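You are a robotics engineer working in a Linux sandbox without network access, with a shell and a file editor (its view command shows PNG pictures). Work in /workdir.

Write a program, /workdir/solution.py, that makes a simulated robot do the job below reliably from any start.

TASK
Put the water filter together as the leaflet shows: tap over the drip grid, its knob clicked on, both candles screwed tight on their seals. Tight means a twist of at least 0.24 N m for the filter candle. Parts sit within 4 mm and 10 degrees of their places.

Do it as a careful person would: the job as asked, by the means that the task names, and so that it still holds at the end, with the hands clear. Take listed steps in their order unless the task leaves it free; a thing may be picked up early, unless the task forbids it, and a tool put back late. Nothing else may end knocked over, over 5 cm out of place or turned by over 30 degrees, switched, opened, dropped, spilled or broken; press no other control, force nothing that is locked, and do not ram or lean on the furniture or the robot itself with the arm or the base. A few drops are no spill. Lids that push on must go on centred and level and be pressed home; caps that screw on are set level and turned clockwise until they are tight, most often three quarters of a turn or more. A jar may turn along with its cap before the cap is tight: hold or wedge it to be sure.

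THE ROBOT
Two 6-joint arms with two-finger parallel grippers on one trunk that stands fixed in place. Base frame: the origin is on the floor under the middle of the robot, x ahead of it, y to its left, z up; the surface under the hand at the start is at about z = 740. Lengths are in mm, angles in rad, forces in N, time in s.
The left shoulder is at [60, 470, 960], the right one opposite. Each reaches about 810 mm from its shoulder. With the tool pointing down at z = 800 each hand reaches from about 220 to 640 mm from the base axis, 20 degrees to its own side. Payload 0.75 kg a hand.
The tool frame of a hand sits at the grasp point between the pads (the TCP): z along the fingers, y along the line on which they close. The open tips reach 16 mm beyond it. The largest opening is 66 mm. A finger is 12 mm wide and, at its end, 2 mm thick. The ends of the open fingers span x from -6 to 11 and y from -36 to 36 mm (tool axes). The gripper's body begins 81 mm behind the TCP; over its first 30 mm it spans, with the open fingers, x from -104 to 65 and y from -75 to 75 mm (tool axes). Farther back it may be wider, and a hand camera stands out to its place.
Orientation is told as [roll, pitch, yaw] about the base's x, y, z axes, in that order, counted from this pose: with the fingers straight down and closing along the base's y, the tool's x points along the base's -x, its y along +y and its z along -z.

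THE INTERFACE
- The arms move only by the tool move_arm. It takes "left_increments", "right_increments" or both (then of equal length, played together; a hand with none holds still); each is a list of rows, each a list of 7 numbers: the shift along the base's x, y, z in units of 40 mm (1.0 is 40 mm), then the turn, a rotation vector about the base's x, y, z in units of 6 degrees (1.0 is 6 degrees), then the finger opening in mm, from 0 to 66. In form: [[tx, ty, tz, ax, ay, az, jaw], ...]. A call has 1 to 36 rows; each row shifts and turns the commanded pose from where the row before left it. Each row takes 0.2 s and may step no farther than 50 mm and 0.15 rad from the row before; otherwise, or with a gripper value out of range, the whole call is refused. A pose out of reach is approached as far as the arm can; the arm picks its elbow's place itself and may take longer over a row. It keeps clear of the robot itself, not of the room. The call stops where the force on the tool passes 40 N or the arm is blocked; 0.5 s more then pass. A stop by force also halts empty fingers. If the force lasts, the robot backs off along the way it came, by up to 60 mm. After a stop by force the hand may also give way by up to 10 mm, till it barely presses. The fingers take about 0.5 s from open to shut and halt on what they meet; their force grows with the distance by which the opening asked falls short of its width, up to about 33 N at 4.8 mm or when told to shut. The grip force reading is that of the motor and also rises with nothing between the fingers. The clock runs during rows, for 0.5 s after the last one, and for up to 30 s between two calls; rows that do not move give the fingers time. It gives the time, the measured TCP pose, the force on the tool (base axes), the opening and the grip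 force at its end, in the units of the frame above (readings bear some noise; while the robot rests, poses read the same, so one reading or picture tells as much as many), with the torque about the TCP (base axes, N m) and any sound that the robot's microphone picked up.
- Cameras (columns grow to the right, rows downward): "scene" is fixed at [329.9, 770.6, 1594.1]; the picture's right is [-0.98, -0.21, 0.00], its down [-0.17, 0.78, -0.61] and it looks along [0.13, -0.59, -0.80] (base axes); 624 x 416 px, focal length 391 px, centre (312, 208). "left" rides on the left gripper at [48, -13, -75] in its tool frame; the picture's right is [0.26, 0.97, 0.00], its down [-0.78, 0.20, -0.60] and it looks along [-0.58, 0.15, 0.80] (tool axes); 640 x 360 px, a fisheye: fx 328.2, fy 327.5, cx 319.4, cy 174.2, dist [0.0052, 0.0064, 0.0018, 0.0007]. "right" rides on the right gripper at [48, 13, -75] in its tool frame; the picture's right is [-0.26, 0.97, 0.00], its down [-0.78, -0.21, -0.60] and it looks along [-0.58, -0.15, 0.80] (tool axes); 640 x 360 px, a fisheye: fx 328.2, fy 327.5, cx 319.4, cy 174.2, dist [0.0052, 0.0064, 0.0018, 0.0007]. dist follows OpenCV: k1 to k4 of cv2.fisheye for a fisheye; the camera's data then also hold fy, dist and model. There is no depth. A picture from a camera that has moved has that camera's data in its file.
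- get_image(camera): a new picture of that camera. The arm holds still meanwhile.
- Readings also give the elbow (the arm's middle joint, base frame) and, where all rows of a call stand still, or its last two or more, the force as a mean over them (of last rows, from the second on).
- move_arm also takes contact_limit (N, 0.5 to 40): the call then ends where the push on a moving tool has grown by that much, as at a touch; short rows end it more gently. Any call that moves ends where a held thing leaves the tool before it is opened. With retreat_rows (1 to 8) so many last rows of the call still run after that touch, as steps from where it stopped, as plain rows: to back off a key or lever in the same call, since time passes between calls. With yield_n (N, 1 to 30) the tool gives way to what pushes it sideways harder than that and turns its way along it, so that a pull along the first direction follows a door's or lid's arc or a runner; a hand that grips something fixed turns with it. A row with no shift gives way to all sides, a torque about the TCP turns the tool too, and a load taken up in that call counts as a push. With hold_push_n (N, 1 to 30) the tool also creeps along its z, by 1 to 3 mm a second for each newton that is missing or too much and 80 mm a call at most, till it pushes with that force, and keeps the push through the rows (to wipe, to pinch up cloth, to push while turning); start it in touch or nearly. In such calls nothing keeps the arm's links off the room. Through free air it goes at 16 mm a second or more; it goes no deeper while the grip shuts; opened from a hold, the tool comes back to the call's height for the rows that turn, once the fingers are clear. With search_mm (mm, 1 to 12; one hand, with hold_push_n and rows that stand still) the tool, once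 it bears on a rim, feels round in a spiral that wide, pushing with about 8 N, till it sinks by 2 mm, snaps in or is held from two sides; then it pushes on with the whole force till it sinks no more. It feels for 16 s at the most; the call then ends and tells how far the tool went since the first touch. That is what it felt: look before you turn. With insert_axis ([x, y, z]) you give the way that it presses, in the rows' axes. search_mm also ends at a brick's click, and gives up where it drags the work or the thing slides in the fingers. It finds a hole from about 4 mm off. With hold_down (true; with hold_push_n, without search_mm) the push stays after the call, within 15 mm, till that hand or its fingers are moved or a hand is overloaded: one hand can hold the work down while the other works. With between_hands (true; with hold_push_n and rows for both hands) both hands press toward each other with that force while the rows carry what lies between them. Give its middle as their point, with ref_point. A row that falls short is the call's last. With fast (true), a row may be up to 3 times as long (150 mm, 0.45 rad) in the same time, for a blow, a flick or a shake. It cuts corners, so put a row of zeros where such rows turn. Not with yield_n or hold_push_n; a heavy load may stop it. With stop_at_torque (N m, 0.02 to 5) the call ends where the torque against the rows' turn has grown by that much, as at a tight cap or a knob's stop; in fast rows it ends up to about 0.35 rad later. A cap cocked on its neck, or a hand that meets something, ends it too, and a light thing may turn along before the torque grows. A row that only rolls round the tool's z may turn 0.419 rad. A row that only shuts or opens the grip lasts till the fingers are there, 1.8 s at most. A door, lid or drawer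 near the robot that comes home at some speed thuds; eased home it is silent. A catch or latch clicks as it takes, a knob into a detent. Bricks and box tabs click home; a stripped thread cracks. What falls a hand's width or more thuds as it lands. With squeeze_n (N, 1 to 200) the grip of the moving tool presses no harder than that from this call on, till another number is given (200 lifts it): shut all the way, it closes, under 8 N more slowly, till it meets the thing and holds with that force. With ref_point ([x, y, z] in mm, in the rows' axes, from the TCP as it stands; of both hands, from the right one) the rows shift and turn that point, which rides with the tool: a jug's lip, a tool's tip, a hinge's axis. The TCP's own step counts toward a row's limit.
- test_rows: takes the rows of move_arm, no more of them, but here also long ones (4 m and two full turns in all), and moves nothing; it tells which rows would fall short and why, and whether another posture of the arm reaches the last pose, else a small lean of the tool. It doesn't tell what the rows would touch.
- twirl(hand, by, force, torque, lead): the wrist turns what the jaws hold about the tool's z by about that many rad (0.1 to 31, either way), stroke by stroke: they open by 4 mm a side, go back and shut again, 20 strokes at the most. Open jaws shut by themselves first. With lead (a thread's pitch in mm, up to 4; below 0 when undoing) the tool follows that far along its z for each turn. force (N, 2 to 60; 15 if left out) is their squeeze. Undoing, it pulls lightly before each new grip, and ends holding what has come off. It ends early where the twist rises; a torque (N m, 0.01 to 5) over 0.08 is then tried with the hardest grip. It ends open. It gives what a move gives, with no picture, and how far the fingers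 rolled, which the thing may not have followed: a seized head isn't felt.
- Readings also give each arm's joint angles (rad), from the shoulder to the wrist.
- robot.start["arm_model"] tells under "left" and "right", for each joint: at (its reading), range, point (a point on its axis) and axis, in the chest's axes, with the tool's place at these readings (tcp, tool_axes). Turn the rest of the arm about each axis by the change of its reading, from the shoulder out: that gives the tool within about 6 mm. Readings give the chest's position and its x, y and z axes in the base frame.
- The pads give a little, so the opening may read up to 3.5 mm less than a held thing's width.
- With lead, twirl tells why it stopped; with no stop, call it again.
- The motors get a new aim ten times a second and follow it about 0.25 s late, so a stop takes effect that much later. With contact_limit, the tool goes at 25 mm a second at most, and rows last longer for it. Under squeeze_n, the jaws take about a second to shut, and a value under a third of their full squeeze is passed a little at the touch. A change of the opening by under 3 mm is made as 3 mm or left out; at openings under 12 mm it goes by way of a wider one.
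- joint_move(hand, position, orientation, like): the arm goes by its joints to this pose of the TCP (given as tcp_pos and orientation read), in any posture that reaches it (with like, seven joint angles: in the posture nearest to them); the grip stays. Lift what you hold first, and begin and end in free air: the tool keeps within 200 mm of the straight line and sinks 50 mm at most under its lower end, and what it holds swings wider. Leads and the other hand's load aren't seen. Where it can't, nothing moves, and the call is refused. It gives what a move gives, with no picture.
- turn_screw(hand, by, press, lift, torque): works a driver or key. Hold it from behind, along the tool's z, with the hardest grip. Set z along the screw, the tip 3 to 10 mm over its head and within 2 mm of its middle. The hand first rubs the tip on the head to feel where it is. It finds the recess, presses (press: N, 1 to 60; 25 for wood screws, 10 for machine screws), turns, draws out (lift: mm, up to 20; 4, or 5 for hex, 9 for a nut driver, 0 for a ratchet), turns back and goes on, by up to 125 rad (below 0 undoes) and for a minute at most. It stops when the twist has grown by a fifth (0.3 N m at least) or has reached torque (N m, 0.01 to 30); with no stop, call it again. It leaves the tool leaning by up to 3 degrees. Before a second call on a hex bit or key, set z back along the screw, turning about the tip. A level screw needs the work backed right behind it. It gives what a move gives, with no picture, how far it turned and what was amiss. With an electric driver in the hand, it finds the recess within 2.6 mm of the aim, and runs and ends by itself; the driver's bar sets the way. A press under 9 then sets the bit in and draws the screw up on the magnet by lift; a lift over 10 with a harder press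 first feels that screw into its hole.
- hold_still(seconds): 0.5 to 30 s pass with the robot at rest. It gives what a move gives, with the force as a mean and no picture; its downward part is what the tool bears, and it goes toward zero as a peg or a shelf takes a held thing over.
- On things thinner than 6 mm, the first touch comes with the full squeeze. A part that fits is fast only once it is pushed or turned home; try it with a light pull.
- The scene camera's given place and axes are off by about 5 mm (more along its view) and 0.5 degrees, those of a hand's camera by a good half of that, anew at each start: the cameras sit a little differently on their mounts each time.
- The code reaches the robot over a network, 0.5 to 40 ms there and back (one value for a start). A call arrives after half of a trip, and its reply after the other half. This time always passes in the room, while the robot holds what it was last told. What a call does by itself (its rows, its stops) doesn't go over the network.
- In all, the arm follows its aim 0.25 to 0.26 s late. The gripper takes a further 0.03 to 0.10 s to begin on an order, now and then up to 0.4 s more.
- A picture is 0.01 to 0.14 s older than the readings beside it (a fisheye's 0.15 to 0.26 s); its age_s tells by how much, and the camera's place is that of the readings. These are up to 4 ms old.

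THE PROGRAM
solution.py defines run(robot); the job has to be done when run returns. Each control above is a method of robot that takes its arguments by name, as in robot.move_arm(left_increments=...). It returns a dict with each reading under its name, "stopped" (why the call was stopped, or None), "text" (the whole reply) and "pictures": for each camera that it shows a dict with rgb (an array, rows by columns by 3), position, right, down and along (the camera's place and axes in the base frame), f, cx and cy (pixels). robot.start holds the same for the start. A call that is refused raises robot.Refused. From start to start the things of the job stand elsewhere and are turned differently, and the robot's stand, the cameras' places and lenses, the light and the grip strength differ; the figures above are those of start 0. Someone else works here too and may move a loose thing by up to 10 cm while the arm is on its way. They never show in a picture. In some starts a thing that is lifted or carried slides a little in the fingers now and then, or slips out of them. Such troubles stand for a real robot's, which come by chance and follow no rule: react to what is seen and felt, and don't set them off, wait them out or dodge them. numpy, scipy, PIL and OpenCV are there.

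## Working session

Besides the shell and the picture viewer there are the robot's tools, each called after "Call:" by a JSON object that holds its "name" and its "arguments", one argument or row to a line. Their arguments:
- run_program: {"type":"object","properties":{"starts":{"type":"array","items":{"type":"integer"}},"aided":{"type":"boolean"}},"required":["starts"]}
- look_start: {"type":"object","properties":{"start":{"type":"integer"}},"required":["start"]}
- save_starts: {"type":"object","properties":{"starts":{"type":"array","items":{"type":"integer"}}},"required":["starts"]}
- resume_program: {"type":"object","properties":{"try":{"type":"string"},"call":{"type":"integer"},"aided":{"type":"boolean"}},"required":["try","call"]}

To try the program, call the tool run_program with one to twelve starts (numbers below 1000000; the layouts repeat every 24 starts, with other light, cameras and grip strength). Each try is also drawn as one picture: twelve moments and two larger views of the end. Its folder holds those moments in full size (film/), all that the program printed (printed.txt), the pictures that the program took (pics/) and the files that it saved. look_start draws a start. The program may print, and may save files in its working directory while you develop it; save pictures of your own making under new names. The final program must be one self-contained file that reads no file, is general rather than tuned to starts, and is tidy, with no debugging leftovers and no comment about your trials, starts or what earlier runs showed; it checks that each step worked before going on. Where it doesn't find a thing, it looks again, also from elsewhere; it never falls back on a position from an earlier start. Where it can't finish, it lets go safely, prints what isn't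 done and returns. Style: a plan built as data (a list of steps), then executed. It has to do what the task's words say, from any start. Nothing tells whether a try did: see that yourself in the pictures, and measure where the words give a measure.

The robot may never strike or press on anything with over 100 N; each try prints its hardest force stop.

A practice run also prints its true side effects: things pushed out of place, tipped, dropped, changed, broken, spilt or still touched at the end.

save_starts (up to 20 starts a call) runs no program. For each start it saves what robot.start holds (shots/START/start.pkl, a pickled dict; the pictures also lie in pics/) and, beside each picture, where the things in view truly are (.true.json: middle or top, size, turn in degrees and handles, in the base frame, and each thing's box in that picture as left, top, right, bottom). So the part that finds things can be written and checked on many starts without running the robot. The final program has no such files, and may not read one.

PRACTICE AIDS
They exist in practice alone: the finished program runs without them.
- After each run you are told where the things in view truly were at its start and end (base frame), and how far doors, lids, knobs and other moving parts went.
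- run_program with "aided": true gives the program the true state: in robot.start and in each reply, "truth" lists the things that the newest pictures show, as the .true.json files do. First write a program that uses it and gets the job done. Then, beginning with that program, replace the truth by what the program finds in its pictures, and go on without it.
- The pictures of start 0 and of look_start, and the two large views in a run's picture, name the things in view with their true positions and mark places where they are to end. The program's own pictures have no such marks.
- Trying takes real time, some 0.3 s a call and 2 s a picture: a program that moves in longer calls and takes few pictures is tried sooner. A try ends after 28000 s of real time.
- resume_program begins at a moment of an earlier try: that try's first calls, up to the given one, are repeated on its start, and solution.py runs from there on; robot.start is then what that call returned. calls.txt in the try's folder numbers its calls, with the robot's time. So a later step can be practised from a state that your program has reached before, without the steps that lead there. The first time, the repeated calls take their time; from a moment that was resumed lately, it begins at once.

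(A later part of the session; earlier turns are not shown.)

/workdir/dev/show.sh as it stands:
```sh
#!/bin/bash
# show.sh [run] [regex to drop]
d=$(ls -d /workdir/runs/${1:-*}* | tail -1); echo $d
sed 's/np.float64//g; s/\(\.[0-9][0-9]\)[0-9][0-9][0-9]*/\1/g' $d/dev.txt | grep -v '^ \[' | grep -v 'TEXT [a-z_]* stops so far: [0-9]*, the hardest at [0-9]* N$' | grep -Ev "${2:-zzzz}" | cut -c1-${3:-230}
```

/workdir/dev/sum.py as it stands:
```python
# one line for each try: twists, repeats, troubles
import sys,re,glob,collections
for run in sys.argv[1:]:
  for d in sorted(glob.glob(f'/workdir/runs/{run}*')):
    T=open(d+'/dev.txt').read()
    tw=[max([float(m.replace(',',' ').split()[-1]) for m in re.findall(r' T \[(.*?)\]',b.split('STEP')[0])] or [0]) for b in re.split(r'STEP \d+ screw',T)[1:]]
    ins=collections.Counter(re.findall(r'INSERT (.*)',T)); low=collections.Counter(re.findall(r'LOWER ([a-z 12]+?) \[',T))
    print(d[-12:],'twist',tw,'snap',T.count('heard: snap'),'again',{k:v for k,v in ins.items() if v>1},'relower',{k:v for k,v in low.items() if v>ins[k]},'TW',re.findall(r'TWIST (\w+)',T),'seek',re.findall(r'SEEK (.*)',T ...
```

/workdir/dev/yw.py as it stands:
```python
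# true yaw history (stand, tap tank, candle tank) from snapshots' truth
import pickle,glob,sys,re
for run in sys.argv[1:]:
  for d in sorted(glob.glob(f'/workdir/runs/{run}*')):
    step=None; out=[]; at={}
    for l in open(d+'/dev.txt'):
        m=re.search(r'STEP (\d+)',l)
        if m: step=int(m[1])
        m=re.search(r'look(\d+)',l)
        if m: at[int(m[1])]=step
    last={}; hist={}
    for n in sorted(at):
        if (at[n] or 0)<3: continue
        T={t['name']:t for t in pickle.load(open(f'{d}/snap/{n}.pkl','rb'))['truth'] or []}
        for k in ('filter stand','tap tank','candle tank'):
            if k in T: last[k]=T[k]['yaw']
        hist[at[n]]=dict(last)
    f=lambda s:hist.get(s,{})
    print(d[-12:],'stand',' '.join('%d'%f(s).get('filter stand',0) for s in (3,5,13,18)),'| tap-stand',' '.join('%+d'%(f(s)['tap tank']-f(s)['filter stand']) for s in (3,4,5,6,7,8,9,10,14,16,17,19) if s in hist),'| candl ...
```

```bash
cd /workdir; dev/show.sh 032_start312 'roll' 260 | sed -n '/STEP 13/,$p' | head -90
```

```text
1449 #391 STEP 13 set a candle on the first stud clock 
1453 #392   look124 s [-0.  0.  0.] [ 0. -0. -0.] stand:92/0.57/a12 m0.2 e-2.4,-0.8,0.5 y-0.3; candle tank:89/0.54/a8 m0.3 e-3.0,0.6,0.8; dish:62/0.60 m0.3 e-3.0,0.1,0.4; tap tank:33/0.40 m0.2 e-2.5,-0.4,0.4 y0.2; cage:21/0.53 m0.2 e-2.1,-0.4,-0.0; seal 1:17/0
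1453 #392 INSERT candle 1
1453 #392 PICK candle 1 Grasp(hand='right', bearing=5.23, side=1, lean=0.13)
1463 #394   mv r 30 [ 582 -337  851] err [ 0.8 -2.6  1.2] [-3 -2 -1 -6  1  4] F [9 1 1] w 66.0  
1466 #395   look125 right [-0.7 -0.7 -1.7] [-1.  5. -1.] candle 1:93/0.70 m0.6 e-2.9,-1.0,0.2
1472 #396   look126 s [-0.  0.  0.] [ 0. -0. -0.] stand:92/0.58/a12 m0.1 e-2.5,-0.9,0.5 y-0.3; candle tank:80/0.53/a8 m0.2 e-3.0,0.5,0.8; dish:62/0.62 m0.2 e-2.9,-0.1,0.4; tap tank:34/0.40 m0.1 e-2.6,-0.5,0.4 y0.2; cage:21/0.54 m0.1 e-2.2,-0.4,-0.1; seal 1:17/
1474 #397   mv r 4 [ 583 -337  834] err [-0.9 -0.5 -0.1] [-2 -1  3  4  2 -3] F [-7 -3 -2] w 66.0  
1476 #398   mv r 5 [ 584 -337  808] err [-0.1 -0.   1.7] [-1 -3  0  2  3 -6] F [-1  0  0] w 66.0  
1481 #400    TEXT move_arm stopped in row 7 (right hand): the held thing left the tool; the commanded pose is now the measured one
1481 #400   mv r 4 [ 584 -337  833] err [1.5 1.4 0.5] [ 1  2 -5  4 -3  1] F [-4 -1 -2] w 0.0  stopped in row 7 (right hand): the held thing left the tool; the comma
1481 #400 PRINT Trouble in 'set a candle on the first stud': the right hand was stopped in row 7 (right hand): the held thing left the tool; the commanded pose is now the measured one
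1481 #400 EMPTY_HANDS
1488 #404   mv r 9 [ 586 -335  903] err [-2.4 -0.9 -9.9] [ 0 14  8 -2 -2  1] F [16  4  2] w 10.0  
1493 #406   mv r 14 [ 333 -469 1012] err [-2.3 -1.  -3. ] [-4 -3 13  1 -6 -5] F [-4  0 -2] w 10.0  
1496 #408   look127 s [-0.  0.  0.] [ 0. -0.  0.] candle tank:99/0.52/a8 m0.1 e-2.9,0.4,0.8; stand:92/0.56/a12 m0.1 e-2.5,-1.0,0.5 y-0.3; dish:62/0.62 m0.1 e-2.9,-0.2,0.4; tap tank:34/0.36 m0.1 e-2.6,-0.6,0.4 y0.2; cage:21/0.56 m0.1 e-2.2,-0.5,-0.1; candle 1:2
1496 #408 STUDY candle tank right
1501 #409   mv r 14 [ 302 -180 1157] err [ 1.4  2.1 -0.5] [  0  11 -12   1   4   0] F [2 4 2] w 66.0  
1504 #410   look128 right [ 0.4 -0.7  0.3] [-1. -1. -3.] candle tank:350/0.70/a30 m0.2 e-3.0,0.5,0.7; dish:115/0.73 m0.3 e-3.0,0.1,0.4; seal 2:52/0.67 m0.4 e-3.6,0.5,0.5; seal 1:42/0.71 m0.4 e-2.4,-0.3,0.2; candle 1:42/0.67 m0.5 e-3.2,-1.3,0.0
1504 #410 INSERT candle 1
1504 #410 PICK candle 1 Grasp(hand='right', bearing=5.23, side=1, lean=0.13)
1510 #411   mv r 26 [ 585 -336  852] err [-0.6 -2.5  1.8] [-4 -7  5 -2  1 -5] F [6 0 0] w 66.0  
1513 #412   look129 right [-0.2 -0.2 -1.2] [-1.  2. -0.] 
1515 #413   look130 s [-0.  0.  0.] [ 0. -0. -0.] stand:92/0.58/a11 m0.1 e-2.5,-1.0,0.5 y-0.3; candle tank:80/0.53/a8 m0.1 e-2.9,0.5,0.7; dish:62/0.63 m0.1 e-2.9,0.1,0.4; tap tank:34/0.38 m0.1 e-2.7,-0.5,0.4 y0.2; cage:21/0.53 m0.0 e-2.3,-0.3,-0.1; seal 1:17/0
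1517 #414   mv r 4 [ 585 -337  834] err [-0.5  0.1  0.8] [ 1 -2  1 -1  2 -1] F [-7 -2 -1] w 66.0  
1519 #415   mv r 5 [ 585 -337  808] err [-0.3  1.2  0.8] [ 1 -2  1  5  0  7] F [-9 -2 -2] w 66.0  
1520 #416   mv r 1 [ 585 -337  808] err [-0.  -0.5 -1.1] [ 0  3 -1 -4  0  4] F [ 1 -1  0] w 66.0  
1524 #418   mv r 4 [ 585 -338  829] err [ 0.8  0.  -2.6] [ 0  6 -2 -1 -5  3] F [ 4  0 -4] w 48.6  
1527 #419   look131 right [-0.3  0.4 -0.5] [0. 1. 0.] candle 1*:151/0.72 m0.9 e-3.3,-0.5,0.9 t1.0/0
1532 #420    TEXT move_arm stopped in row 7 (right hand): the held thing left the tool; the commanded pose is now the measured one
1532 #420   mv r 38 [ 380  -85 1064] err [ 206.  -251.2 -139.7] [-655  159  206   72 -391 -661] F [-7 -2 -3] w 0.0  stopped in row 7 (right hand): the held thing left the tool; the comma
1532 #420 PRINT Trouble in 'set a candle on the first stud': the right hand was stopped in row 7 (right hand): the held thing left the tool; the commanded pose is now the measured one
1532 #420 EMPTY_HANDS
1539 #424   mv r 9 [ 586 -336  994] err [ -0.9  -0.2 -11.5] [  0  11  17  -1 -10   1] F [18  4  5] w 10.0  
1543 #426   mv r 13 [ 333 -470 1011] err [-1.7 -0.  -4.6] [-3  2 14  5 -9 -7] F [2 2 4] w 10.0  
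1546 #428   look132 s [-0.  0.  0.] [ 0. -0. -0.] candle tank:99/0.52/a8 m0.0 e-2.9,0.5,0.7; stand:92/0.57/a12 m0.0 e-2.5,-1.0,0.5 y-0.3; dish:62/0.63 m0.0 e-2.9,0.0,0.4; tap tank:34/0.38 m0.0 e-2.7,-0.5,0.4 y0.2; cage:21/0.56 m0.1 e-2.3,-0.3,-0.1; candle 1:21
1546 #428 SEEK ['candle 1']
1546 #428    TRUE filter candle [562.0, -437.0, 776.0] 70.0 0 [740.0, 812.0]
1546 #428    TRUE filter candle [544.0, -291.0, 766.0] 40.0 92 [727.0, 805.0]
1549 #429   mv r 10 [ 448 -338 1000] err [-0.2 -0.6  1.1] [ 0 -1 -2 -2  5  3] F [-3 -1 -2] w 66.0  
1553 #430   look133 right [-0.5  0.1 -0.4] [-1.  2.  2.] stand:79/0.46 m0.2 e-2.4,-0.8,0.5 y-0.2; dish:64/0.58 m0.1 e-2.9,-0.0,0.4; tap tank:42/0.30 m0.0 e-2.7,-0.5,0.3 y0.2
1555 #431   look134 s [-0.  0.  0.] [ 0. -0.  0.] stand:92/0.57/a12 m0.0 e-2.5,-0.8,0.5 y-0.2; candle tank:92/0.52/a8 m0.0 e-2.9,0.4,0.7; dish:62/0.64 m0.0 e-2.9,-0.0,0.4; tap tank:34/0.39 m0.0 e-2.7,-0.5,0.3 y0.3; cage:21/0.59 m0.0 e-2.3,-0.2,-0.1; seal 1:17/
1556 #431 SEARCH 0 2 1s ['candle'] 
1560 #432   mv r 10 [ 333 -470 1011] err [-0.6  1.2 -0.4] [ 4 -1  2  1  0 -1] F [-4  0 -4] w 66.0  
1565 #434   mv l 17 [255 292 993] err [-0.7 -0.5  1.4] [ 2 -7  2  1 -3  1] F [-3  0  0] w 65.6  
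1569 #435   look135 left [-0.1  0.1 -0.1] [ 1.  1. -1.] stand:71/0.58 m0.2 e-2.5,-1.0,0.5 y-0.3; dish:31/0.65 m0.1 e-2.8,0.0,0.4; tap tank:28/0.30 m0.0 e-2.7,-0.5,0.3 y0.2
1571 #436   look136 s [0. 0. 0.] [ 0.  0. -0.] candle tank:59/0.46 m0.0 e-2.8,0.4,0.7; stand:43/0.63 m0.0 e-2.5,-1.0,0.5 y-0.3; dish:30/0.65 m0.0 e-2.8,-0.0,0.4; tap tank:17/0.45 m0.0 e-2.7,-0.5,0.3 y0.2; cage:11/0.58 m0.0 e-2.3,-0.2,-0.2
1572 #436 SEARCH 0 4 2s ['candle'] 
1577 #437   mv l 12 [495 397 994] err [-0.4  0.7  0.1] [ 0  3 -5 -3  9  5] F [-7  2 -3] w 65.6  
1579 #438   look137 left [0. 0. 0.] [0. 0. 0.] 
1581 #439   look138 s [-0.  0.  0.] [ 0.  0. -0.] stand:79/0.59/a12 m0.0 e-2.5,-1.0,0.5 y-0.3; cage:14/0.61 m0.0 e-2.3,-0.2,-0.2; grid:10/0.73 m0.0 e-2.4,0.5,0.3; tap tank:7/0.14 m0.0 e-2.7,-0.5,0.3 y0.2
1582 #439 SEARCH 0 6 1s ['candle'] 
1586 #440   mv l 13 [249 509 993] err [ 1.7 -0.1 -0.7] [ 1  6 -2  1 -5  2] F [5 0 3] w 65.6  
1589 #441   look139 left [0. 0. 0.] [0. 0. 0.] 
1591 #442   look140 s [-0.  0.  0.] [ 0. -0. -0.] candle tank:99/0.52/a8 m0.0 e-2.8,0.4,0.7; dish:62/0.63 m0.0 e-2.8,-0.0,0.4; stand:59/0.52 m0.0 e-2.5,-1.0,0.5 y-0.3; tap tank:28/0.40 m0.0 e-2.7,-0.5,0.3 y0.3; cage:21/0.56 m0.0 e-2.3,-0.2,-0.2; seal 1:17/0.75
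1592 #442 SEARCH 0 7 2s ['candle'] 
1597 #443   mv l 11 [ 205  699 1010] err [-0.7  0.3 -1.2] [ 0  3  2 -4 -1 -4] F [4 5 2] w 65.6  
1604 #445   mv r 30 [ 291 -103 1000] err [ 0.5  0.8 -0.8] [ 0  5 -5  1  2  1] F [5 8 3] w 66.0  
1607 #446   look141 right [ 0.1 -0.6  0.8] [-0. -1. -1.] dish:108/0.63 m0.1 e-2.7,0.1,0.4; candle tank:109/0.39/a17 m0.0 e-2.8,0.4,0.7; seal 2:83/0.70 m0.3 e-3.5,0.5,0.3; stand:71/0.35 m0.1 e-2.5,-0.9,0.5 y-0.3; knob:20/0.63 m0.1 e-2.0,-0.6,-0.0; grid:11/0.45 
1610 #447   look142 s [-0.  0.  0.] [ 0. -0.  0.] stand:92/0.55/a12 m0.0 e-2.5,-0.9,0.5 y-0.3; dish:60/0.62 m0.0 e-2.7,0.1,0.4; candle tank:60/0.48/a8 m0.0 e-2.8,0.4,0.7; tap tank:34/0.40 m0.0 e-2.7,-0.5,0.3 y0.3; cage:21/0.57 m0.0 e-2.3,-0.1,-0.2; seal 1:17/0
1613 #447 SEARCH 0 7 3s ['candle'] 
1620 #448   mv r 28 [ 524 -254  999] err [-0.5 -1.8  4.1] [ -2 -12   6  -2  -2  -5] F [-4 -3 -1] w 66.0  
1623 #449   look143 right [ 0.1 -0.2 -0.1] [-1.  0. -0.] dish:72/0.77 m0.1 e-2.8,-0.0,0.3; stand:65/0.56 m0.2 e-2.5,-0.8,0.5 y-0.2; tap tank:28/0.30 m0.1 e-2.8,-0.3,0.3 y0.4; seal 2:24/0.75 m0.1 e-3.5,0.4,0.3; cage:12/0.20 m0.1 e-2.3,0.0,-0.2; grid:6/0.06 m0.0
1626 #450   look144 s [-0. -0.  0.] [ 0. -0.  0.] stand:92/0.56/a12 m0.0 e-2.5,-0.8,0.5 y-0.2; candle tank:92/0.53/a8 m0.0 e-2.8,0.3,0.6; dish:63/0.64 m0.0 e-2.8,-0.0,0.4; tap tank:34/0.39 m0.0 e-2.8,-0.4,0.3 y0.4; cage:21/0.61 m0.0 e-2.3,0.0,-0.2; seal 1:17/0
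1630 #450 SEARCH 0 7 4s ['candle'] 
1636 #451   mv r 14 [ 237 -385 1001] err [ 0.2 -0.6  0.3] [-3  0 -1  0  2 -2] F [-2 -2 -3] w 66.0  
1639 #452   look145 right [-0.1  0.1  0.1] [-0.  1.  3.] stand:132/0.47/a16 m0.1 e-2.5,-0.7,0.5 y-0.2; dish:85/0.66 m0.0 e-2.8,0.0,0.3; tap tank:19/0.30 m0.2 e-2.8,-0.2,0.4 y0.5; grid:12/0.73 m0.1 e-2.3,0.7,0.3; seal 2:13/0.75 m0.0 e-3.5,0.4,0.3
1643 #453   look146 s [-0.  0.  0.] [ 0. -0.  0.] candle tank:99/0.52/a8 m0.0 e-2.8,0.3,0.6; stand:92/0.57/a12 m0.0 e-2.5,-0.7,0.5 y-0.2; dish:63/0.64 m0.0 e-2.8,-0.0,0.3; tap tank:35/0.42 m0.0 e-2.8,-0.2,0.4 y0.5; cage:21/0.60 m0.0 e-2.4,0.2,-0.2; seal 1:17/0
1646 #453 SEARCH 0 7 2s ['candle'] 
1651 #454   mv r 9 [ 333 -470 1010] err [ 1.   0.6 -1.6] [ 2  6  0  1 -4  4] F [ 1 -2 -2] w 66.0  
1656 #456   mv l 20 [ 345  198 1007] err [ 1.  -0.6 -0.1] [ 2  4 -6 -4  2  7] F [ 0 -2 -4] w 65.6  
1658 #457   look147 left [0. 0. 0.] [0. 0. 0.] 
1660 #458   look148 s [-0.  0.  0.] [ 0. -0. -0.] stand:45/0.65/a12 m0.0 e-2.5,-0.7,0.5 y-0.2; grid:10/0.74 m0.0 e-2.3,0.6,0.3; knob:8/0.83 m0.0 e-2.0,-0.7,0.0; tap tank:7/0.14 m0.0 e-2.8,-0.2,0.4 y0.5
1663 #458 SEARCH 0 7 2s ['candle'] 
1668 #459   mv l 12 [546 314 994] err [-1.   0.1  1.6] [ 0 -6  5  0 -1  1] F [ 6 -2  2] w 65.6  
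1671 #460   look149 left [0. 0. 0.] [0. 0. 0.] 
1673 #461   look150 s [0. 0. 0.] [0. 0. 0.] stand:57/0.61 m0.0 e-2.5,-0.7,0.5 y-0.2; candle tank:22/0.44 m0.0 e-2.8,0.3,0.6; cage:14/0.64 m0.0 e-2.3,0.2,-0.2
1675 #461 SEARCH 0 7 2s ['candle'] 
1680 #462   mv l 13 [309 465 993] err [-1.   0.7 -0.1] [-3 -5  5  0 -2 -7] F [-5  2 -4] w 65.6  
1682 #463   look151 left [0. 0. 0.] [0. 0. 0.] 
1685 #464   look152 s [-0. -0.  0.] [ 0. -0. -0.] candle tank:99/0.52/a8 m0.0 e-2.8,0.3,0.6; dish:36/0.58 m0.0 e-2.8,-0.0,0.3; stand:21/0.52 m0.0 e-2.5,-0.7,0.5 y-0.2; seal 1:17/0.75 m0.0 e-2.2,-0.6,0.1; seal 2:16/0.78 m0.0 e-3.4,0.4,0.3; tap tank:15/0.48 m0.0
1687 #464 SEARCH 0 7 2s ['candle'] 
1692 #465   mv l 12 [ 205  699 1010] err [ 1.2  0.9 -2. ] [ 1 11 -3  1  0  3] F [ 1  3 -2] w 65.6  
1699 #467   mv r 30 [ 291 -103 1000] err [-0.4 -0.9  0.4] [ 0 -2  2 -2  2  0] F [-5 -8 -7] w 66.0  
1703 #468   look153 right [ 0.4 -0.4  0.2] [-0. -0. -2.] dish:110/0.65 m0.0 e-2.8,0.0,0.3; candle tank:110/0.45/a16 m0.0 e-2.8,0.3,0.6; seal 2:82/0.74 m0.1 e-3.5,0.4,0.3; stand:72/0.40/a8 m0.0 e-2.5,-0.7,0.5 y-0.2; knob:21/0.55 m0.2 e-2.1,-0.9,-0.0; seal 1:14/
1706 #469   look154 s [-0.  0.  0.] [ 0. -0.  0.] stand:92/0.57/a12 m0.0 e-2.5,-0.7,0.5 y-0.2; dish:61/0.61 m0.0 e-2.8,-0.0,0.3; candle tank:61/0.50/a8 m0.0 e-2.8,0.3,0.6; tap tank:35/0.40 m0.0 e-2.8,-0.2,0.4 y0.6; cage:21/0.56 m0.0 e-2.4,0.3,-0.2; seal 1:17/0
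1708 #469 SEARCH 0 7 2s ['candle'] 
1715 #470   mv r 28 [ 524 -253  999] err [ 0.3 -1.6 -0.7] [-2 -1  4 -3 -2 -1] F [10  5  4] w 66.0  
1719 #471   look155 right [-0.1 -0.1 -0.2] [-1.  1.  0.] dish:70/0.77 m0.0 e-2.8,0.0,0.3; stand:68/0.58 m0.0 e-2.5,-0.7,0.5 y-0.2; tap tank:24/0.35 m0.1 e-2.8,-0.2,0.4 y0.6; seal 2:20/0.72 m0.1 e-3.4,0.4,0.3; cage:13/0.14 m0.0 e-2.4,0.3,-0.2; grid:6/0.07 m0.0 
1722 #472   look156 s [-0.  0.  0.] [ 0. -0.  0.] stand:92/0.57/a12 m0.0 e-2.5,-0.7,0.5 y-0.2; candle tank:89/0.53/a8 m0.0 e-2.8,0.3,0.6; dish:63/0.62 m0.0 e-2.7,-0.0,0.3; tap tank:35/0.43 m0.0 e-2.8,-0.2,0.4 y0.6; cage:21/0.61 m0.0 e-2.4,0.3,-0.2; seal 1:17/0
```

```bash
cd /workdir && python3 dev/sum.py 032 | cut -c1-220; python3 dev/yw.py 032; python3 dev/mv.py 032; dev/show.sh 032_start314 'roll|  mv ' 330 | sed -n '/STEP 17/,$p' | head -50; dev/show.sh 032_start317 'roll' 240 | sed -n '/STEP 10/,/STEP 11/p' | head -70
```

```text
032_start312 twist [] snap 1 again {'candle 1': 2} relower {} TW [] seek ["['candle 1']", "['candle 1']", "['candle 1']", "['candle 1']"] heard set()
032_start313 twist [0.44, 0.44] snap 1 again {} relower {} TW ['tap'] seek ["['candle 1']"] heard set()
032_start314 twist [0.54, 0.51] snap 1 again {'candle 2': 2} relower {'grid': 2} TW ['tap', 'candle'] seek ["['candle 2']"] heard set()
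032_start315 twist [0.56, 0.51] snap 1 again {} relower {} TW [] seek [] heard set()
032_start316 twist [0.58, 0.52] snap 1 again {'tap tank': 2} relower {} TW [] seek ["['candle 2']"] heard set()
032_start317 twist [0.44, 0.61] snap 1 again {'candle tank': 2} relower {'knob': 2} TW [] seek [] heard set()
032_start318 twist [0.51, 0.55] snap 1 again {'candle tank': 2} relower {} TW [] seek ["['cage']", "['candle tank']"] heard set()
032_start319 twist [0.6, 0.44] snap 1 again {'cartridge': 2} relower {} TW [] seek [] heard set()
032_start320 twist [0.46, 0.57] snap 1 again {'tap tank': 2, 'dish': 2} relower {'knob': 2} TW [] seek ["['tap tank']"] heard set()
032_start321 twist [0.51, 0.54] snap 1 again {} relower {} TW ['tap'] seek [] heard set()
032_start322 twist [0.48, 0.44] snap 1 again {} relower {} TW ['tap'] seek ["['seal 1']"] heard set()
032_start323 twist [0.52, 0.49] snap 1 again {'grid': 2, 'candle 1': 2} relower {} TW [] seek ["['grid']"] heard set()
032_start312 stand -97 -97 -97 0 | tap-stand +0 +0 +0 +0 +0 +0 +0 +0 | candle-stand +0 +1 +0 +0
032_start313 stand -102 -102 -102 -102 | tap-stand -4 -4 -3 +0 +0 +1 +1 +1 +0 +0 +0 +0 | candle-stand +0 +1 +2 +1 +0 +0 +0 +0 +2 +2
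032_start314 stand -102 -102 -101 -101 | tap-stand -1 -1 -1 +4 +4 +4 +4 +4 +3 +2 +2 +2 | candle-stand -1 +0 +0 +0 -1 +0 -5 +0 +1 +1
032_start315 stand -82 -82 -82 -82 | tap-stand +0 +0 -1 -1 -1 +1 +1 +1 +2 +1 +1 +1 | candle-stand +1 +3 +3 +3 +2 +2 -1 -1 -1 -1
032_start316 stand -89 -89 -89 -89 | tap-stand -2 -2 -1 -1 -1 +2 +2 +2 +2 +2 +2 +2 | candle-stand +0 +0 +0 +0 +0 +0 +0 +0 +2 +2
032_start317 stand -82 -82 -82 -82 | tap-stand +0 +0 +0 +0 +0 +1 +1 +1 +0 +0 +0 +0 | candle-stand +0 +1 +1 +1 -1 +0 +0 +0 +1 +1
032_start318 stand -88 -88 -88 -88 | tap-stand -1 -1 +2 +2 +2 +3 +2 +3 +3 +3 +3 +4 | candle-stand +1 +1 +1 +1 +0 +0 +0 +0 +1 +1
032_start319 stand -93 -93 -93 -95 | tap-stand +0 +0 +0 +0 -1 +0 +0 +0 +0 +0 +0 +0 | candle-stand +0 +1 +0 +1 +0 +0 -1 -1 +0 +0
032_start320 stand -78 -78 -78 -78 | tap-stand +1 +1 +1 +1 +1 +2 +2 +3 +2 +1 +1 +2 | candle-stand +2 +2 +2 +1 +1 +2 +0 +0 +0 +0
032_start321 stand -78 -78 -78 -79 | tap-stand -4 -4 -4 +0 +0 +2 +2 +2 +4 +3 +3 +3 | candle-stand +1 +1 +1 +2 +2 +2 -1 -1 -2 -2
032_start322 stand -97 -97 -97 -100 | tap-stand -2 -2 -3 +1 +1 +2 +2 +2 +2 +1 +1 +1 | candle-stand +0 +2 +2 +2 +1 +2 -2 -2 -2 -2
032_start323 stand -87 -87 -87 -92 | tap-stand -2 -2 -1 -1 -1 -1 -1 -1 -2 -3 -3 -2 | candle-stand +2 +2 -1 -1 -1 -1 -3 -3 -1 -1
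032_start312 
032_start313 candle 73mm @look43 [PICK candle 1 Grasp(hand=']
032_start314 candle 97mm @look140 [PICK candle 2 Grasp(hand=']
032_start315 
032_start316 candle 101mm @look37 [PICK candle 2 Grasp(hand=']
032_start317 
032_start318 cage 69mm @look25 [PICK cage Grasp(hand='left]
032_start319 
032_start320 tap tank 59mm @look54 [PICK tap tank Grasp(hand=']
032_start321 
032_start322 seal 85mm @look43 [PICK seal 1 Grasp(hand='le]
032_start323 grid 75mm @look12 [PICK grid Grasp(hand='left]
2070 #581 STEP 17 turn the candle tank true clock 
2072 #582   look158 s [-0.  0. -0.] [-0. -0. -0.] candle tank:61/0.52 m0.2 e-1.7,-2.2,0.7; dish:35/0.56 m0.3 e-1.0,-2.0,-0.0; candle 1:20/0.37 m0.2 e-1.0,-1.9,0.7; candle 2:16/0.32 m0.2 e-1.0,-1.6,1.0; stand:15/0.51 m0.4 e0.3,-0.8,0.6 y-0.1; tap tank:6/0.32 m0.4 e-1.6,-2.2,0.3 y-1.0
2072 #582 STUDY tap tank right
2080 #584   look159 right [ 0.2 -0.1 -0. ] [-1. -1.  0.] candle tank:257/0.51 m0.5 e-1.5,-2.6,0.7; dish:166/0.63 m0.3 e-1.0,-2.4,-0.0; stand:139/0.51 m2.2 e-1.1,-2.6,0.6 y0.3; candle 1:76/0.41 m0.4 e-1.0,-2.3,0.6; candle 2:66/0.35 m0.6 e-0.6,-2.1,0.8; tap tank:65/0.26 m1.2 e-0.9,-3.2,0.4 y-0.7; knob:20/0.74 m1.8 e-2.9,-3.2,0.2; 
2087 #586   look160 right [ 0.4 -0.2  0.5] [ 2. -2. -0.] candle tank:334/0.71 m0.3 e-1.8,-2.8,0.7; dish:158/0.50 m0.2 e-1.2,-2.4,-0.0; stand:141/0.54/a17 m0.2 e-1.3,-2.7,0.6 y-0.4; candle 1:80/0.69 m0.3 e-0.8,-2.6,0.6; candle 2:75/0.68 m0.8 e-1.3,-2.1,0.8; knob:31/0.50 m1.3 e-2.5,-2.0,0.2; grid:15/0.84 m1.5 e-1.1,-1.8,0.1; tap t
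2103 #590   look161 left [0.6 0.4 1.2] [-1. -1.  1.] candle tank:332/0.50 m0.1 e-1.9,-2.8,0.6; stand:159/0.52 m0.0 e-1.3,-2.7,0.6 y-0.4; dish:159/0.63 m0.1 e-1.3,-2.4,-0.1; candle 2:74/0.50 m0.2 e-1.5,-2.1,0.6; candle 1:74/0.42 m0.1 e-0.9,-2.7,0.5; tap tank:47/0.25 m1.3 e-0.6,-2.2,0.3 y-0.9; lid:38/0.38 m0.0 e-0.9,-1.3,-0.1; cag
2111 #592   look162 left [0.3 0.2 0.9] [-3. -1.  1.] candle tank:244/0.53 m0.1 e-2.0,-2.8,0.6; stand:162/0.50/a14 m0.0 e-1.3,-2.7,0.6 y-0.3; dish:149/0.62 m0.1 e-1.4,-2.4,-0.1; candle 2:66/0.53 m0.2 e-1.3,-2.2,0.6; candle 1:44/0.70 m0.4 e-1.3,-2.6,0.5; knob:31/0.42 m0.7 e-2.6,-2.5,0.0; grid:25/0.53 m0.1 e-1.1,-1.9,0.1; tap tank:
2111 #592 TWIST candle tank right 0.07
2120 #594 TAKE_RIM candle tank right -2.31
2127 #596   look163 right [-0.1  0.1 -0.3] [-1.  0.  1.] candle 2:92/0.78 m0.1 e-1.2,-2.2,0.6; candle tank:81/0.54 m0.1 e-1.9,-2.8,0.6; candle 1:54/0.81 m0.1 e-1.2,-2.6,0.5; dish:45/0.65 m0.0 e-1.3,-2.4,-0.1
2164 #604   look164 right [ 0.1 -0.2 -0. ] [-1. -1.  0.] candle 2:94/0.80 m1.5 e-1.8,-2.3,0.7; candle tank:66/0.61 m2.2 e-1.0,-2.0,0.6; candle 1:54/0.79 m3.1 e-0.8,-2.0,0.5; dish:41/0.69 m1.3 e-1.0,-2.7,-0.1
2164 #604 STUDY tap tank right
2173 #606   look165 right [0.  0.2 0.1] [ 0. -1.  1.] candle tank:252/0.49 m0.6 e-0.5,-2.3,0.6; dish:162/0.63 m0.5 e-0.7,-3.0,-0.1; stand:144/0.51 m0.2 e-1.0,-2.8,0.6 y-0.2; candle 1:78/0.45 m0.3 e-0.6,-2.2,0.5; candle 2:63/0.39 m0.9 e-0.9,-2.6,0.6; tap tank:33/0.24 m0.3 e0.1,-2.6,0.3 y-0.3; knob:24/0.73 m1.2 e-2.0,-3.4,-0.0; se
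2181 #608   look166 right [ 0.3 -0.2  0.4] [ 1. -1. -0.] candle tank:316/0.72 m0.3 e-0.8,-2.4,0.6; dish:173/0.50 m0.0 e-0.8,-3.0,-0.1; stand:140/0.52/a14 m0.2 e-1.1,-2.9,0.6 y-0.4; candle 2:82/0.67 m0.7 e-1.6,-2.7,0.6; candle 1:79/0.70 m0.2 e-0.6,-2.4,0.5; knob:31/0.52 m1.1 e-1.7,-2.4,-0.0; grid:14/0.83 m0.3 e-0.9,-2.1,0.1; tap 
2200 #612   look167 left [0.8 0.5 1.6] [-2. -1.  2.] candle tank:331/0.48 m0.2 e-0.9,-2.5,0.5; dish:168/0.66 m0.1 e-0.9,-3.0,-0.2; stand:160/0.50 m0.0 e-1.1,-2.9,0.6 y-0.3; candle 1:75/0.38 m0.1 e-0.7,-2.4,0.4; candle 2:74/0.45 m0.2 e-1.8,-2.7,0.5; tap tank:52/0.17 m0.1 e0.1,-2.6,0.3 y-0.9; cage:37/0.44 m0.2 e-0.2,-3.2,-0.0; kno
2209 #614   look168 left [0.4 0.2 0.8] [-3. -1.  1.] candle tank:243/0.53 m0.1 e-1.1,-2.5,0.5; stand:157/0.46/a11 m0.1 e-1.1,-2.9,0.6 y-0.3; dish:163/0.64 m0.1 e-1.0,-3.0,-0.2; candle 2:68/0.52 m0.0 e-1.8,-2.7,0.5; candle 1:49/0.71 m0.3 e-1.0,-2.4,0.4; knob:31/0.50 m0.2 e-1.8,-2.4,-0.2; tap tank:28/0.15 m0.0 e0.2,-2.6,0.3 y-0.8;
2209 #614 PRINT Trouble in 'turn the candle tank true': the tap tank is not to be seen in its place
2209 #614 EMPTY_HANDS
2227 #621   look169 s [-0.  0. -0.] [ 0. -0. -0.] candle tank:64/0.51 m0.1 e-1.0,-2.5,0.5; dish:40/0.57 m0.1 e-0.9,-3.0,-0.2; candle 1:18/0.38 m0.1 e-0.9,-2.5,0.4; candle 2:17/0.41 m0.1 e-1.7,-2.7,0.5; stand:15/0.48 m0.1 e-1.0,-2.9,0.6 y-0.3; tap tank:6/0.29 m0.1 e0.3,-2.7,0.3 y-0.8
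2227 #621 STUDY candle tank right
2234 #623   look170 right [ 0.2 -0.6  0.3] [-1. -1. -2.] candle tank:292/0.71 m0.1 e-1.0,-2.4,0.5; dish:99/0.76 m0.1 e-0.9,-3.0,-0.2; candle 1:76/0.76 m0.2 e-1.1,-2.4,0.4; candle 2:76/0.80 m0.1 e-1.7,-2.7,0.5
2243 #625   look171 right [ 0.3 -0.3  0.5] [ 1. -1. -1.] candle tank:289/0.70 m0.0 e-1.1,-2.4,0.5; dish:102/0.49 m0.0 e-0.9,-3.0,-0.2; candle 2:63/0.68 m0.2 e-1.9,-2.6,0.4; candle 1:51/0.60 m0.1 e-0.9,-2.4,0.4; stand:15/0.41 m0.0 e-1.1,-2.8,0.6 y-0.3
2259 #629   look172 left [ 0.2 -0.2 -0.2] [-0. -0.  0.] candle tank:298/0.48 m0.0 e-1.1,-2.4,0.5; dish:107/0.58 m0.0 e-1.0,-2.9,-0.2; candle 1:73/0.56 m0.1 e-1.1,-2.3,0.4; candle 2:42/0.45 m0.0 e-1.9,-2.6,0.5
2265 #631   look173 left [0.3 0.2 0.2] [-1. -0.  1.] candle tank:297/0.55 m0.0 e-1.1,-2.4,0.5; dish:119/0.55 m0.0 e-1.0,-3.0,-0.2; candle 1:66/0.62 m0.4 e-1.5,-2.3,0.4; candle 2:50/0.42 m0.4 e-1.5,-2.7,0.5; stand:12/0.23 m0.0 e-1.1,-2.8,0.6 y-0.3
2265 #631 STUDY tap tank right
2282 #635   look174 right [0.3 0.1 0.3] [ 1. -3.  1.] candle tank:251/0.50 m0.2 e-1.3,-2.5,0.5; dish:167/0.63 m0.2 e-1.2,-3.1,-0.2; stand:142/0.50 m0.3 e-1.4,-2.9,0.6 y-0.1; candle 1:79/0.48 m0.3 e-1.7,-2.4,0.4; candle 2:59/0.38 m0.1 e-1.5,-2.8,0.5; tap tank:35/0.22 m0.3 e-0.1,-2.7,0.3 y-0.4; knob:21/0.71 m1.1 e-2.2,-3.3,-0.2; s
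2288 #637   look175 right [ 0.  -0.2  0.4] [ 0. -1.  0.] candle tank:328/0.71 m0.1 e-1.1,-2.5,0.5; dish:169/0.51 m0.1 e-1.0,-3.1,-0.2; stand:141/0.53/a15 m0.1 e-1.3,-3.0,0.6 y-0.3; candle 2:81/0.66 m0.3 e-1.9,-2.7,0.5; candle 1:79/0.74 m0.6 e-1.2,-2.5,0.4; knob:31/0.54 m1.1 e-1.9,-2.3,-0.3; grid:13/0.83 m0.3 e-1.1,-2.3,0.1; tap 
2298 #641   look176 left [0.3 0.1 0.4] [-0. -0.  0.] candle tank:332/0.51 m0.1 e-1.2,-2.5,0.5; dish:167/0.66 m0.1 e-1.1,-3.0,-0.2; stand:157/0.52 m0.1 e-1.4,-2.9,0.6 y-0.3; candle 1:74/0.44 m0.1 e-1.3,-2.4,0.4; candle 2:73/0.50 m0.1 e-1.9,-2.7,0.4; tap tank:50/0.19 m0.2 e0.0,-2.5,0.3 y-0.8; cage:37/0.41 m0.3 e-0.4,-3.1,-0.1; kno
2304 #643   look177 left [0.1 0.1 0.7] [-3. -0.  1.] candle tank:247/0.53 m0.1 e-1.3,-2.5,0.5; stand:160/0.48 m0.0 e-1.4,-2.9,0.6 y-0.3; dish:159/0.64 m0.1 e-1.2,-3.0,-0.2; candle 2:66/0.56 m0.1 e-2.0,-2.7,0.4; candle 1:51/0.71 m0.1 e-1.4,-2.4,0.4; tap tank:32/0.14 m0.0 e0.0,-2.5,0.2 y-0.9; knob:30/0.56 m0.1 e-1.9,-2.2,-0.4; gri
2304 #643 PRINT Trouble in 'turn the candle tank true': the tap tank is not to be seen in its place
2304 #643 EMPTY_HANDS
2316 #650   look178 s [-0.1  0.  -0. ] [ 0. -0. -0.] candle tank:64/0.50 m0.1 e-1.2,-2.5,0.5; dish:38/0.54 m0.1 e-1.0,-3.0,-0.2; candle 1:18/0.40 m0.1 e-1.2,-2.4,0.4; candle 2:17/0.43 m0.1 e-1.9,-2.7,0.4; stand:15/0.47 m0.1 e-1.2,-2.9,0.6 y-0.3; tap tank:6/0.29 m0.1 e0.1,-2.5,0.2 y-0.9
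2316 #650 STUDY candle tank right
2323 #652   look179 right [ 0.2 -0.2  0.1] [ 0. -1. -1.] candle tank:288/0.72 m0.1 e-1.2,-2.4,0.5; dish:101/0.73 m0.1 e-1.1,-3.0,-0.2; candle 2:77/0.81 m0.1 e-2.0,-2.6,0.4; candle 1:76/0.77 m0.1 e-1.3,-2.4,0.4
2328 #654   look180 right [ 0.2 -0.4  0.5] [ 1. -0. -1.] candle tank:301/0.69 m0.0 e-1.2,-2.4,0.5; dish:104/0.48 m0.0 e-1.1,-3.0,-0.2; candle 2:61/0.69 m0.0 e-2.0,-2.6,0.4; candle 1:52/0.63 m0.0 e-1.3,-2.3,0.4; stand:15/0.40 m0.0 e-1.3,-2.8,0.6 y-0.3
2342 #658   look181 left [-0.2 -0.2 -0.3] [ 0.  1. -1.] candle tank:298/0.48 m0.0 e-1.2,-2.4,0.5; dish:116/0.58 m0.0 e-1.1,-2.9,-0.2; candle 1:72/0.56 m0.1 e-1.2,-2.3,0.4; candle 2:39/0.41 m0.1 e-2.1,-2.6,0.4; stand:6/0.28 m0.0 e-1.3,-2.8,0.6 y-0.3
2346 #660   look182 left [0.2 0.  0.1] [-1.  0.  1.] candle tank:298/0.56 m0.0 e-1.2,-2.4,0.5; dish:107/0.55 m0.0 e-1.1,-2.9,-0.2; candle 1:65/0.65 m0.3 e-1.5,-2.3,0.4; candle 2:49/0.45 m0.3 e-1.7,-2.6,0.4; stand:11/0.20 m0.0 e-1.3,-2.8,0.6 y-0.3
2346 #660 STUDY tap tank right
2358 #664   look183 right [0.  0.2 0.4] [ 2. -2.  1.] candle tank:251/0.50 m0.3 e-1.0,-2.5,0.4; dish:163/0.63 m0.3 e-0.9,-3.1,-0.3; stand:144/0.50 m0.3 e-1.1,-2.9,0.6 y-0.1; candle 1:80/0.50 m0.1 e-1.5,-2.4,0.3; candle 2:59/0.44 m0.6 e-1.2,-2.8,0.4; tap tank:34/0.23 m0.2 e0.2,-2.6,0.2 y-0.4; knob:23/0.67 m1.2 e-1.9,-3.4,-0.4; se
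2364 #666   look184 right [ 0.2 -0.2  0.2] [ 0. -1.  0.] candle tank:323/0.71 m0.0 e-1.0,-2.6,0.4; dish:170/0.51 m0.0 e-0.9,-3.2,-0.3; stand:140/0.54/a14 m0.0 e-1.1,-3.0,0.6 y-0.3; candle 2:80/0.66 m0.4 e-1.7,-2.8,0.4; candle 1:78/0.73 m0.4 e-1.1,-2.5,0.3; knob:30/0.55 m1.0 e-1.7,-2.4,-0.5; grid:13/0.84 m0.4 e-0.9,-2.3,0.0; tap 
2378 #670   look185 left [0.4 0.4 1.5] [-2. -1.  1.] candle tank:331/0.47 m0.1 e-1.1,-2.5,0.4; dish:168/0.64 m0.1 e-1.0,-3.1,-0.3; stand:159/0.51 m0.1 e-1.2,-2.9,0.6 y-0.3; candle 1:74/0.43 m0.1 e-1.2,-2.4,0.3; candle 2:74/0.46 m0.2 e-1.8,-2.8,0.3; tap tank:51/0.22 m0.2 e0.2,-2.5,0.2 y-0.8; lid:39/0.36 m0.0 e-0.9,-1.2,-0.1; cage
2383 #672   look186 left [0.1 0.1 0.7] [-3. -0.  1.] candle tank:246/0.53 m0.0 e-1.1,-2.5,0.4; dish:164/0.61 m0.0 e-1.0,-3.1,-0.3; stand:157/0.46/a12 m0.0 e-1.2,-2.9,0.6 y-0.3; candle 2:67/0.54 m0.1 e-1.9,-2.8,0.3; candle 1:50/0.73 m0.0 e-1.3,-2.5,0.3; tap tank:32/0.16/a8 m0.0 e0.2,-2.5,0.2 y-0.9; knob:30/0.57 m0.1 e-1.7,-2.2,-0
2383 #672 PRINT Trouble in 'turn the candle tank true': the tap tank is not to be seen in its place
2383 #672 EMPTY_HANDS
2396 #679   look187 s [-0.  0. -0.] [ 0. -0. -0.] candle tank:64/0.50 m0.1 e-1.0,-2.5,0.4; dish:39/0.58 m0.1 e-0.9,-3.1,-0.3; candle 1:18/0.42 m0.1 e-1.2,-2.5,0.3; candle 2:17/0.36 m0.1 e-1.8,-2.8,0.3; stand:15/0.48 m0.1 e-1.1,-2.9,0.6 y-0.3; tap tank:6/0.29 m0.1 e0.3,-2.6,0.2 y-0.9
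2396 #679 STUDY candle tank right
2402 #681   look188 right [ 0.3 -0.2 -0.1] [-0.  0. -2.] candle tank:289/0.71 m0.1 e-1.1,-2.5,0.4; dish:99/0.76 m0.1 e-1.0,-3.0,-0.3; candle 1:76/0.78 m0.1 e-1.2,-2.4,0.3; candle 2:75/0.79 m0.1 e-1.9,-2.7,0.3
2408 #683   look189 right [ 0.2 -0.3  0.4] [ 1. -1. -1.] candle tank:291/0.69 m0.0 e-1.1,-2.5,0.4; dish:95/0.48 m0.0 e-1.0,-3.0,-0.3; candle 2:63/0.67 m0.3 e-2.2,-2.6,0.3; candle 1:52/0.60 m0.3 e-0.9,-2.4,0.3; stand:13/0.45 m0.0 e-1.2,-2.9,0.6 y-0.3
2420 #687   look190 left [ 0.1 -0.2  0. ] [-1. -1.  0.] candle tank:296/0.49 m0.0 e-1.1,-2.4,0.4; dish:105/0.57 m0.0 e-1.0,-3.0,-0.3; candle 1:73/0.57 m0.2 e-1.1,-2.4,0.3; candle 2:43/0.44 m0.2 e-2.0,-2.6,0.3
2425 #689   look191 left [ 0.3 -0.   0.2] [-1. -0.  1.] candle tank:297/0.55 m0.0 e-1.1,-2.4,0.4; dish:119/0.55 m0.0 e-1.0,-3.0,-0.3; candle 1:66/0.64 m0.4 e-1.5,-2.3,0.3; candle 2:50/0.45 m0.3 e-1.7,-2.7,0.3; stand:12/0.25 m0.0 e-1.2,-2.8,0.6 y-0.3
1173 #315 STEP 10 set the candle tank on the dish clock 
1176 #316   look99 s [-0.1 -0.1 -0.2] [ 0. -0.  0.] dish:41/0.46 m0.2 e0.4,-3.9,0.1; stand:43/0.49/a9 m0.2 e1.1,-3.3,0.7 y-0.4; knob:13/0.63 m0.2 e0.6,-1.6,-0.0; grid:10/0.49 m0.4 e1.2,-3.0,0.4; tap tank:9/0.45/a6 m0.2 e1.6,-3.8,0.3 y-0.9; 
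1176 #316 INSERT candle tank
1184 #317   mv l 33 [ 201  703 1011] err [1.1 1.4 3.9] [  1 -10  -4  -1  -6   1] F [2 2 2] w 61.8  
1184 #318 PICK candle tank Grasp(hand='right', bearing=2.61, side=-1, lean=0.39)
1189 #319   mv r 25 [ 597 -123  874] err [-0.5  1.7 -0.3] [ 3  2 -4 -2  1  0] F [14  9  2] w 22.0  
1191 #320   look100 right [0.2 0.1 1.2] [ 2. -2. -0.] candle tank:190/0.70/a43 m0.8 e1.8,-3.0,0.1
1194 #321   look101 s [-0.1  0.  -0. ] [-0. -0.  0.] dish:45/0.41 m0.1 e0.5,-3.9,0.1; stand:29/0.50/a11 m0.1 e1.2,-3.3,0.7 y-0.5; knob:13/0.63 m0.1 e0.7,-1.6,-0.0; cartridge:12/0.61 m0.0 e0.9,-3.4,0.1; grid:10/0.47 m0.2 e1.3,-2.8,0.4; tap t
1196 #322   mv r 4 [ 597 -123  852] err [ 0.2 -1.7  2.1] [-2 -6  5 -2  1 -3] F [-12  -8  -1] w 22.0  
1197 #323   mv r 1 [ 597 -123  853] err [ 0.1 -0.5  1.8] [-1 -5  5  1 -2 -3] F [13  7  2] w 22.0  
1199 #324   mv r 5 [ 596 -123  825] err [0.5 0.1 0.4] [ 0  4 -9 -2  6  5] F [-2 -2  1] w 22.0  
1203 #326   mv r 4 [ 598 -123  849] err [ 1.   1.  -5.9] [  0  13  -4   1 -10  -2] F [16 10 -5] w 3.1  
1205 #327   look102 right [0. 0. 0.] [-0. -0. -0.] candle tank*:170/0.59/a58 m5.1 e2.2,-3.2,-0.1
1208 #328    TEXT move_arm stopped in row 6 (right hand): the force on the tool passed its limit at 40 N (the readings are from after the stop); the commanded pose is now the measured one
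1208 #328   mv r 27 [ 298  -94 1051] err [ 295.   -32.5 -194. ] [-487  903 -839  176    9 -477] F [-4 -3 -1] w 3.1  stopped in row 6 (right hand): the force on the tool passed its limit 
1210 #330    TEXT move_arm stopped in row 6 (right hand): the force on the tool passed its limit at 40 N (the readings are from after the stop); the commanded pose is now the measured one
1210 #330   mv r 26 [ 298  -94 1051] err [ 290.3  -37.  -190.8] [-488  899 -848  168   55 -462] F [-7 -4 -3] w 3.3  stopped in row 6 (right hand): the force on the tool passed its limit 
1213 #332    TEXT move_arm stopped in row 4 (right hand): the force on the tool passed its limit at 40 N (the readings are from after the stop); the commanded pose is now the measured one
1213 #332   mv r 25 [ 298  -94 1051] err [ 293.9  -35.7 -178.1] [-491  875 -838  175   36 -468] F [ 0 -1  0] w 3.3  stopped in row 4 (right hand): the force on the tool passed its limit 
1214 #333 PRINT Trouble in 'set the candle tank on the dish': the right hand was stopped in row 4 (right hand): the force on the tool passed its limit at 40 N (the readings are from after the stop); the commanded pose is now the measured on
1214 #333 EMPTY_HANDS
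1218 #336 SET_DOWN candle tank [ 679 -166  740]
1220 #337   mv r 5 [ 601 -121  844] err [ 3.3  1.1 10.1] [ -1 -12  -7  -2  -3  -3] F [ 2  1 -2] w 3.3  
1223 #338   mv r 6 [ 600 -121  825] err [ 0.5 -0.   1. ] [ 0 -3  3 -1 -4  2] F [1 0 6] w 3.1 push 
1226 #340   mv r 6 [ 601 -121  872] err [ -3.1  -1.9 -12.1] [ 0  7 23  1 -9  0] F [23 12  0] w 11.0  
1228 #341   look103 right [0.4 0.3 2. ] [ 2. -4.  0.] candle tank:193/0.71/a59 m1.5 e2.0,-3.7,-0.1
1235 #342   mv r 26 [ 329 -472 1010] err [-1.1 -0.7 -0.7] [-2  1  1  0  4 -4] F [-5 -1 -2] w 11.0  
1238 #344   look104 s [-0. -0. -0.] [ 0. -0.  0.] dish:63/0.44 m0.1 e0.5,-3.8,0.1; stand:43/0.49/a9 m0.1 e1.2,-3.2,0.7 y-0.5; knob:13/0.63 m0.1 e0.8,-1.6,-0.0; cartridge:12/0.60 m0.1 e0.9,-3.3,0.1; grid:10/0.47 m0.1 e1.3,-2.6,0.4; tap tank:
1238 #344 STUDY dish right
1241 #345   mv r 14 [ 329 -157 1095] err [0.4 0.5 0.6] [ 0  3 -6  1  3  3] F [4 3 3] w 65.6  
1244 #346   look105 right [-0.2  0.3 -0.1] [-1. -0.  1.] dish:316/0.57 m0.2 e0.7,-3.9,0.1; cartridge:63/0.66 m0.5 e1.3,-3.5,0.2
1244 #346 INSERT candle tank
1245 #346 PICK candle tank Grasp(hand='right', bearing=2.87, side=-1, lean=0.39)
1250 #347   mv r 23 [ 594 -142  873] err [ 2.7 -1.5  4.2] [ -3   2 -17  -4   9   1] F [15  7  3] w 20.7  
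1253 #348   look106 right [0.2 0.2 2. ] [ 2. -3. -0.] candle tank:188/0.62/a32 m1.0 e1.8,-3.2,-0.1; stand:49/0.53 m0.1 e1.3,-3.2,0.7 y-0.5
1256 #349   look107 s [-0. -0. -0.] [ 0. -0.  0.] dish:52/0.42 m0.0 e0.7,-3.9,0.2; stand:30/0.50/a10 m0.0 e1.3,-3.3,0.7 y-0.6; knob:13/0.61 m0.0 e0.9,-1.7,-0.0; cartridge:12/0.61 m0.0 e1.3,-3.5,0.2; grid:10/0.46 m0.1 e1.4,-2.5,0.4; tap tank
1258 #350   mv r 5 [ 593 -141  850] err [-0.7  0.3  1.5] [ 2 -9 12 -4 -7 -3] F [-8 -4 -1] w 20.7  
1260 #351   mv r 5 [ 592 -141  823] err [-0.4  0.1 -0.3] [ 1  3 -6 -5  6  3] F [-9 -5  0] w 20.7  
1264 #353   mv r 4 [ 592 -141  846] err [ 0.4 -0.1 -6.8] [  0   9   6   0 -14   3] F [ 3  3 -6] w 2.9  
1267 #354   look108 right [-0.4 -0.4 -1.5] [-3.  3.  1.] candle tank*:153/0.54/a46 m5.5 e1.9,-2.9,-0.7; stand:37/0.47 m0.3 e1.5,-3.0,0.7 y-0.5
1275 #355   mv r 27 [ 292 -113 1050] err [0.7 1.6 0.6] [ 1  2 -3 -1 -6  4] F [ 3  4 -2] w 2.9  
1278 #356   look109 right [-0.4  0.2 -0.1] [-0.  1.  1.] candle tank*:150/0.55/a50 m0.5 e3.0,-3.5,0.6; dish:21/0.49 m0.1 e0.8,-4.0,0.1
1281 #357   mv r 3 [ 292 -113 1035] err [-0.8  0.   0.2] [ 1 -2  3  2 -2  0] F [-1  0 -6] w 2.9  
1284 #358   look110 right [-0.1  0.1  0. ] [0. 0. 0.] candle tank*:152/0.54/a50 m0.1 e2.9,-3.5,-0.1; dish:32/0.52 m0.0 e0.8,-4.0,0.1
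1286 #359   mv r 1 [ 292 -113 1033] err [-0.1 -0.4 -0.8] [ 0  1  0  0  2 -3] F [-1 -2 -6] w 2.9  
1286 #359 offered [ 0.2 11.7]
1286 #359 LOWER candle tank [[-0.13 -0.99  0.  ]
1304 #360   mv r 26 [ 292 -113 1018] err [-2.6 -1.3  1.9] [  4 -11   7  -3   1  -6] F [ 6  9 -1] w 2.9 push 
1304 #360 lowered [ 2.  -0.1]
1304 #360 LEAVE candle tank
1310 #362   mv r 6 [ 289 -115 1066] err [-1.4 -1.9 -1.9] [-2 -3  8  5  3 -8] F [-3 -3 -4] w 10.8  
1310 #362 STUDY candle tank right
1313 #363   mv r 9 [ 334 -170 1163] err [-0.1 -0.5 -0.4] [-2  2 -1  2  4 -6] F [8 8 9] w 65.8  
1316 #364   look111 right [ 0.   0.1 -0.4] [-1.  1.  0.] candle tank:343/0.73/a40 m2.6 e2.1,-4.2,-0.0; dish:116/0.72 m0.1 e1.8,-4.1,0.2
1316 #364 FAULT candle tank 0.16 [ 0.7 -0.7] tilt 0.001 yaw -89.4
1316 #364    TRUE middle dish [372.0, -127.0, 928.0] -74.0 0 [912.0, 944.0]
1316 #364    TRUE candle tank [371.0, -127.0, 983.0] -82.0 0 [935.0, 1031.0]
1316 #364 === STATE 364 before step 11
1316 #364 STEP 11 put a seal on the first stud clock 
```

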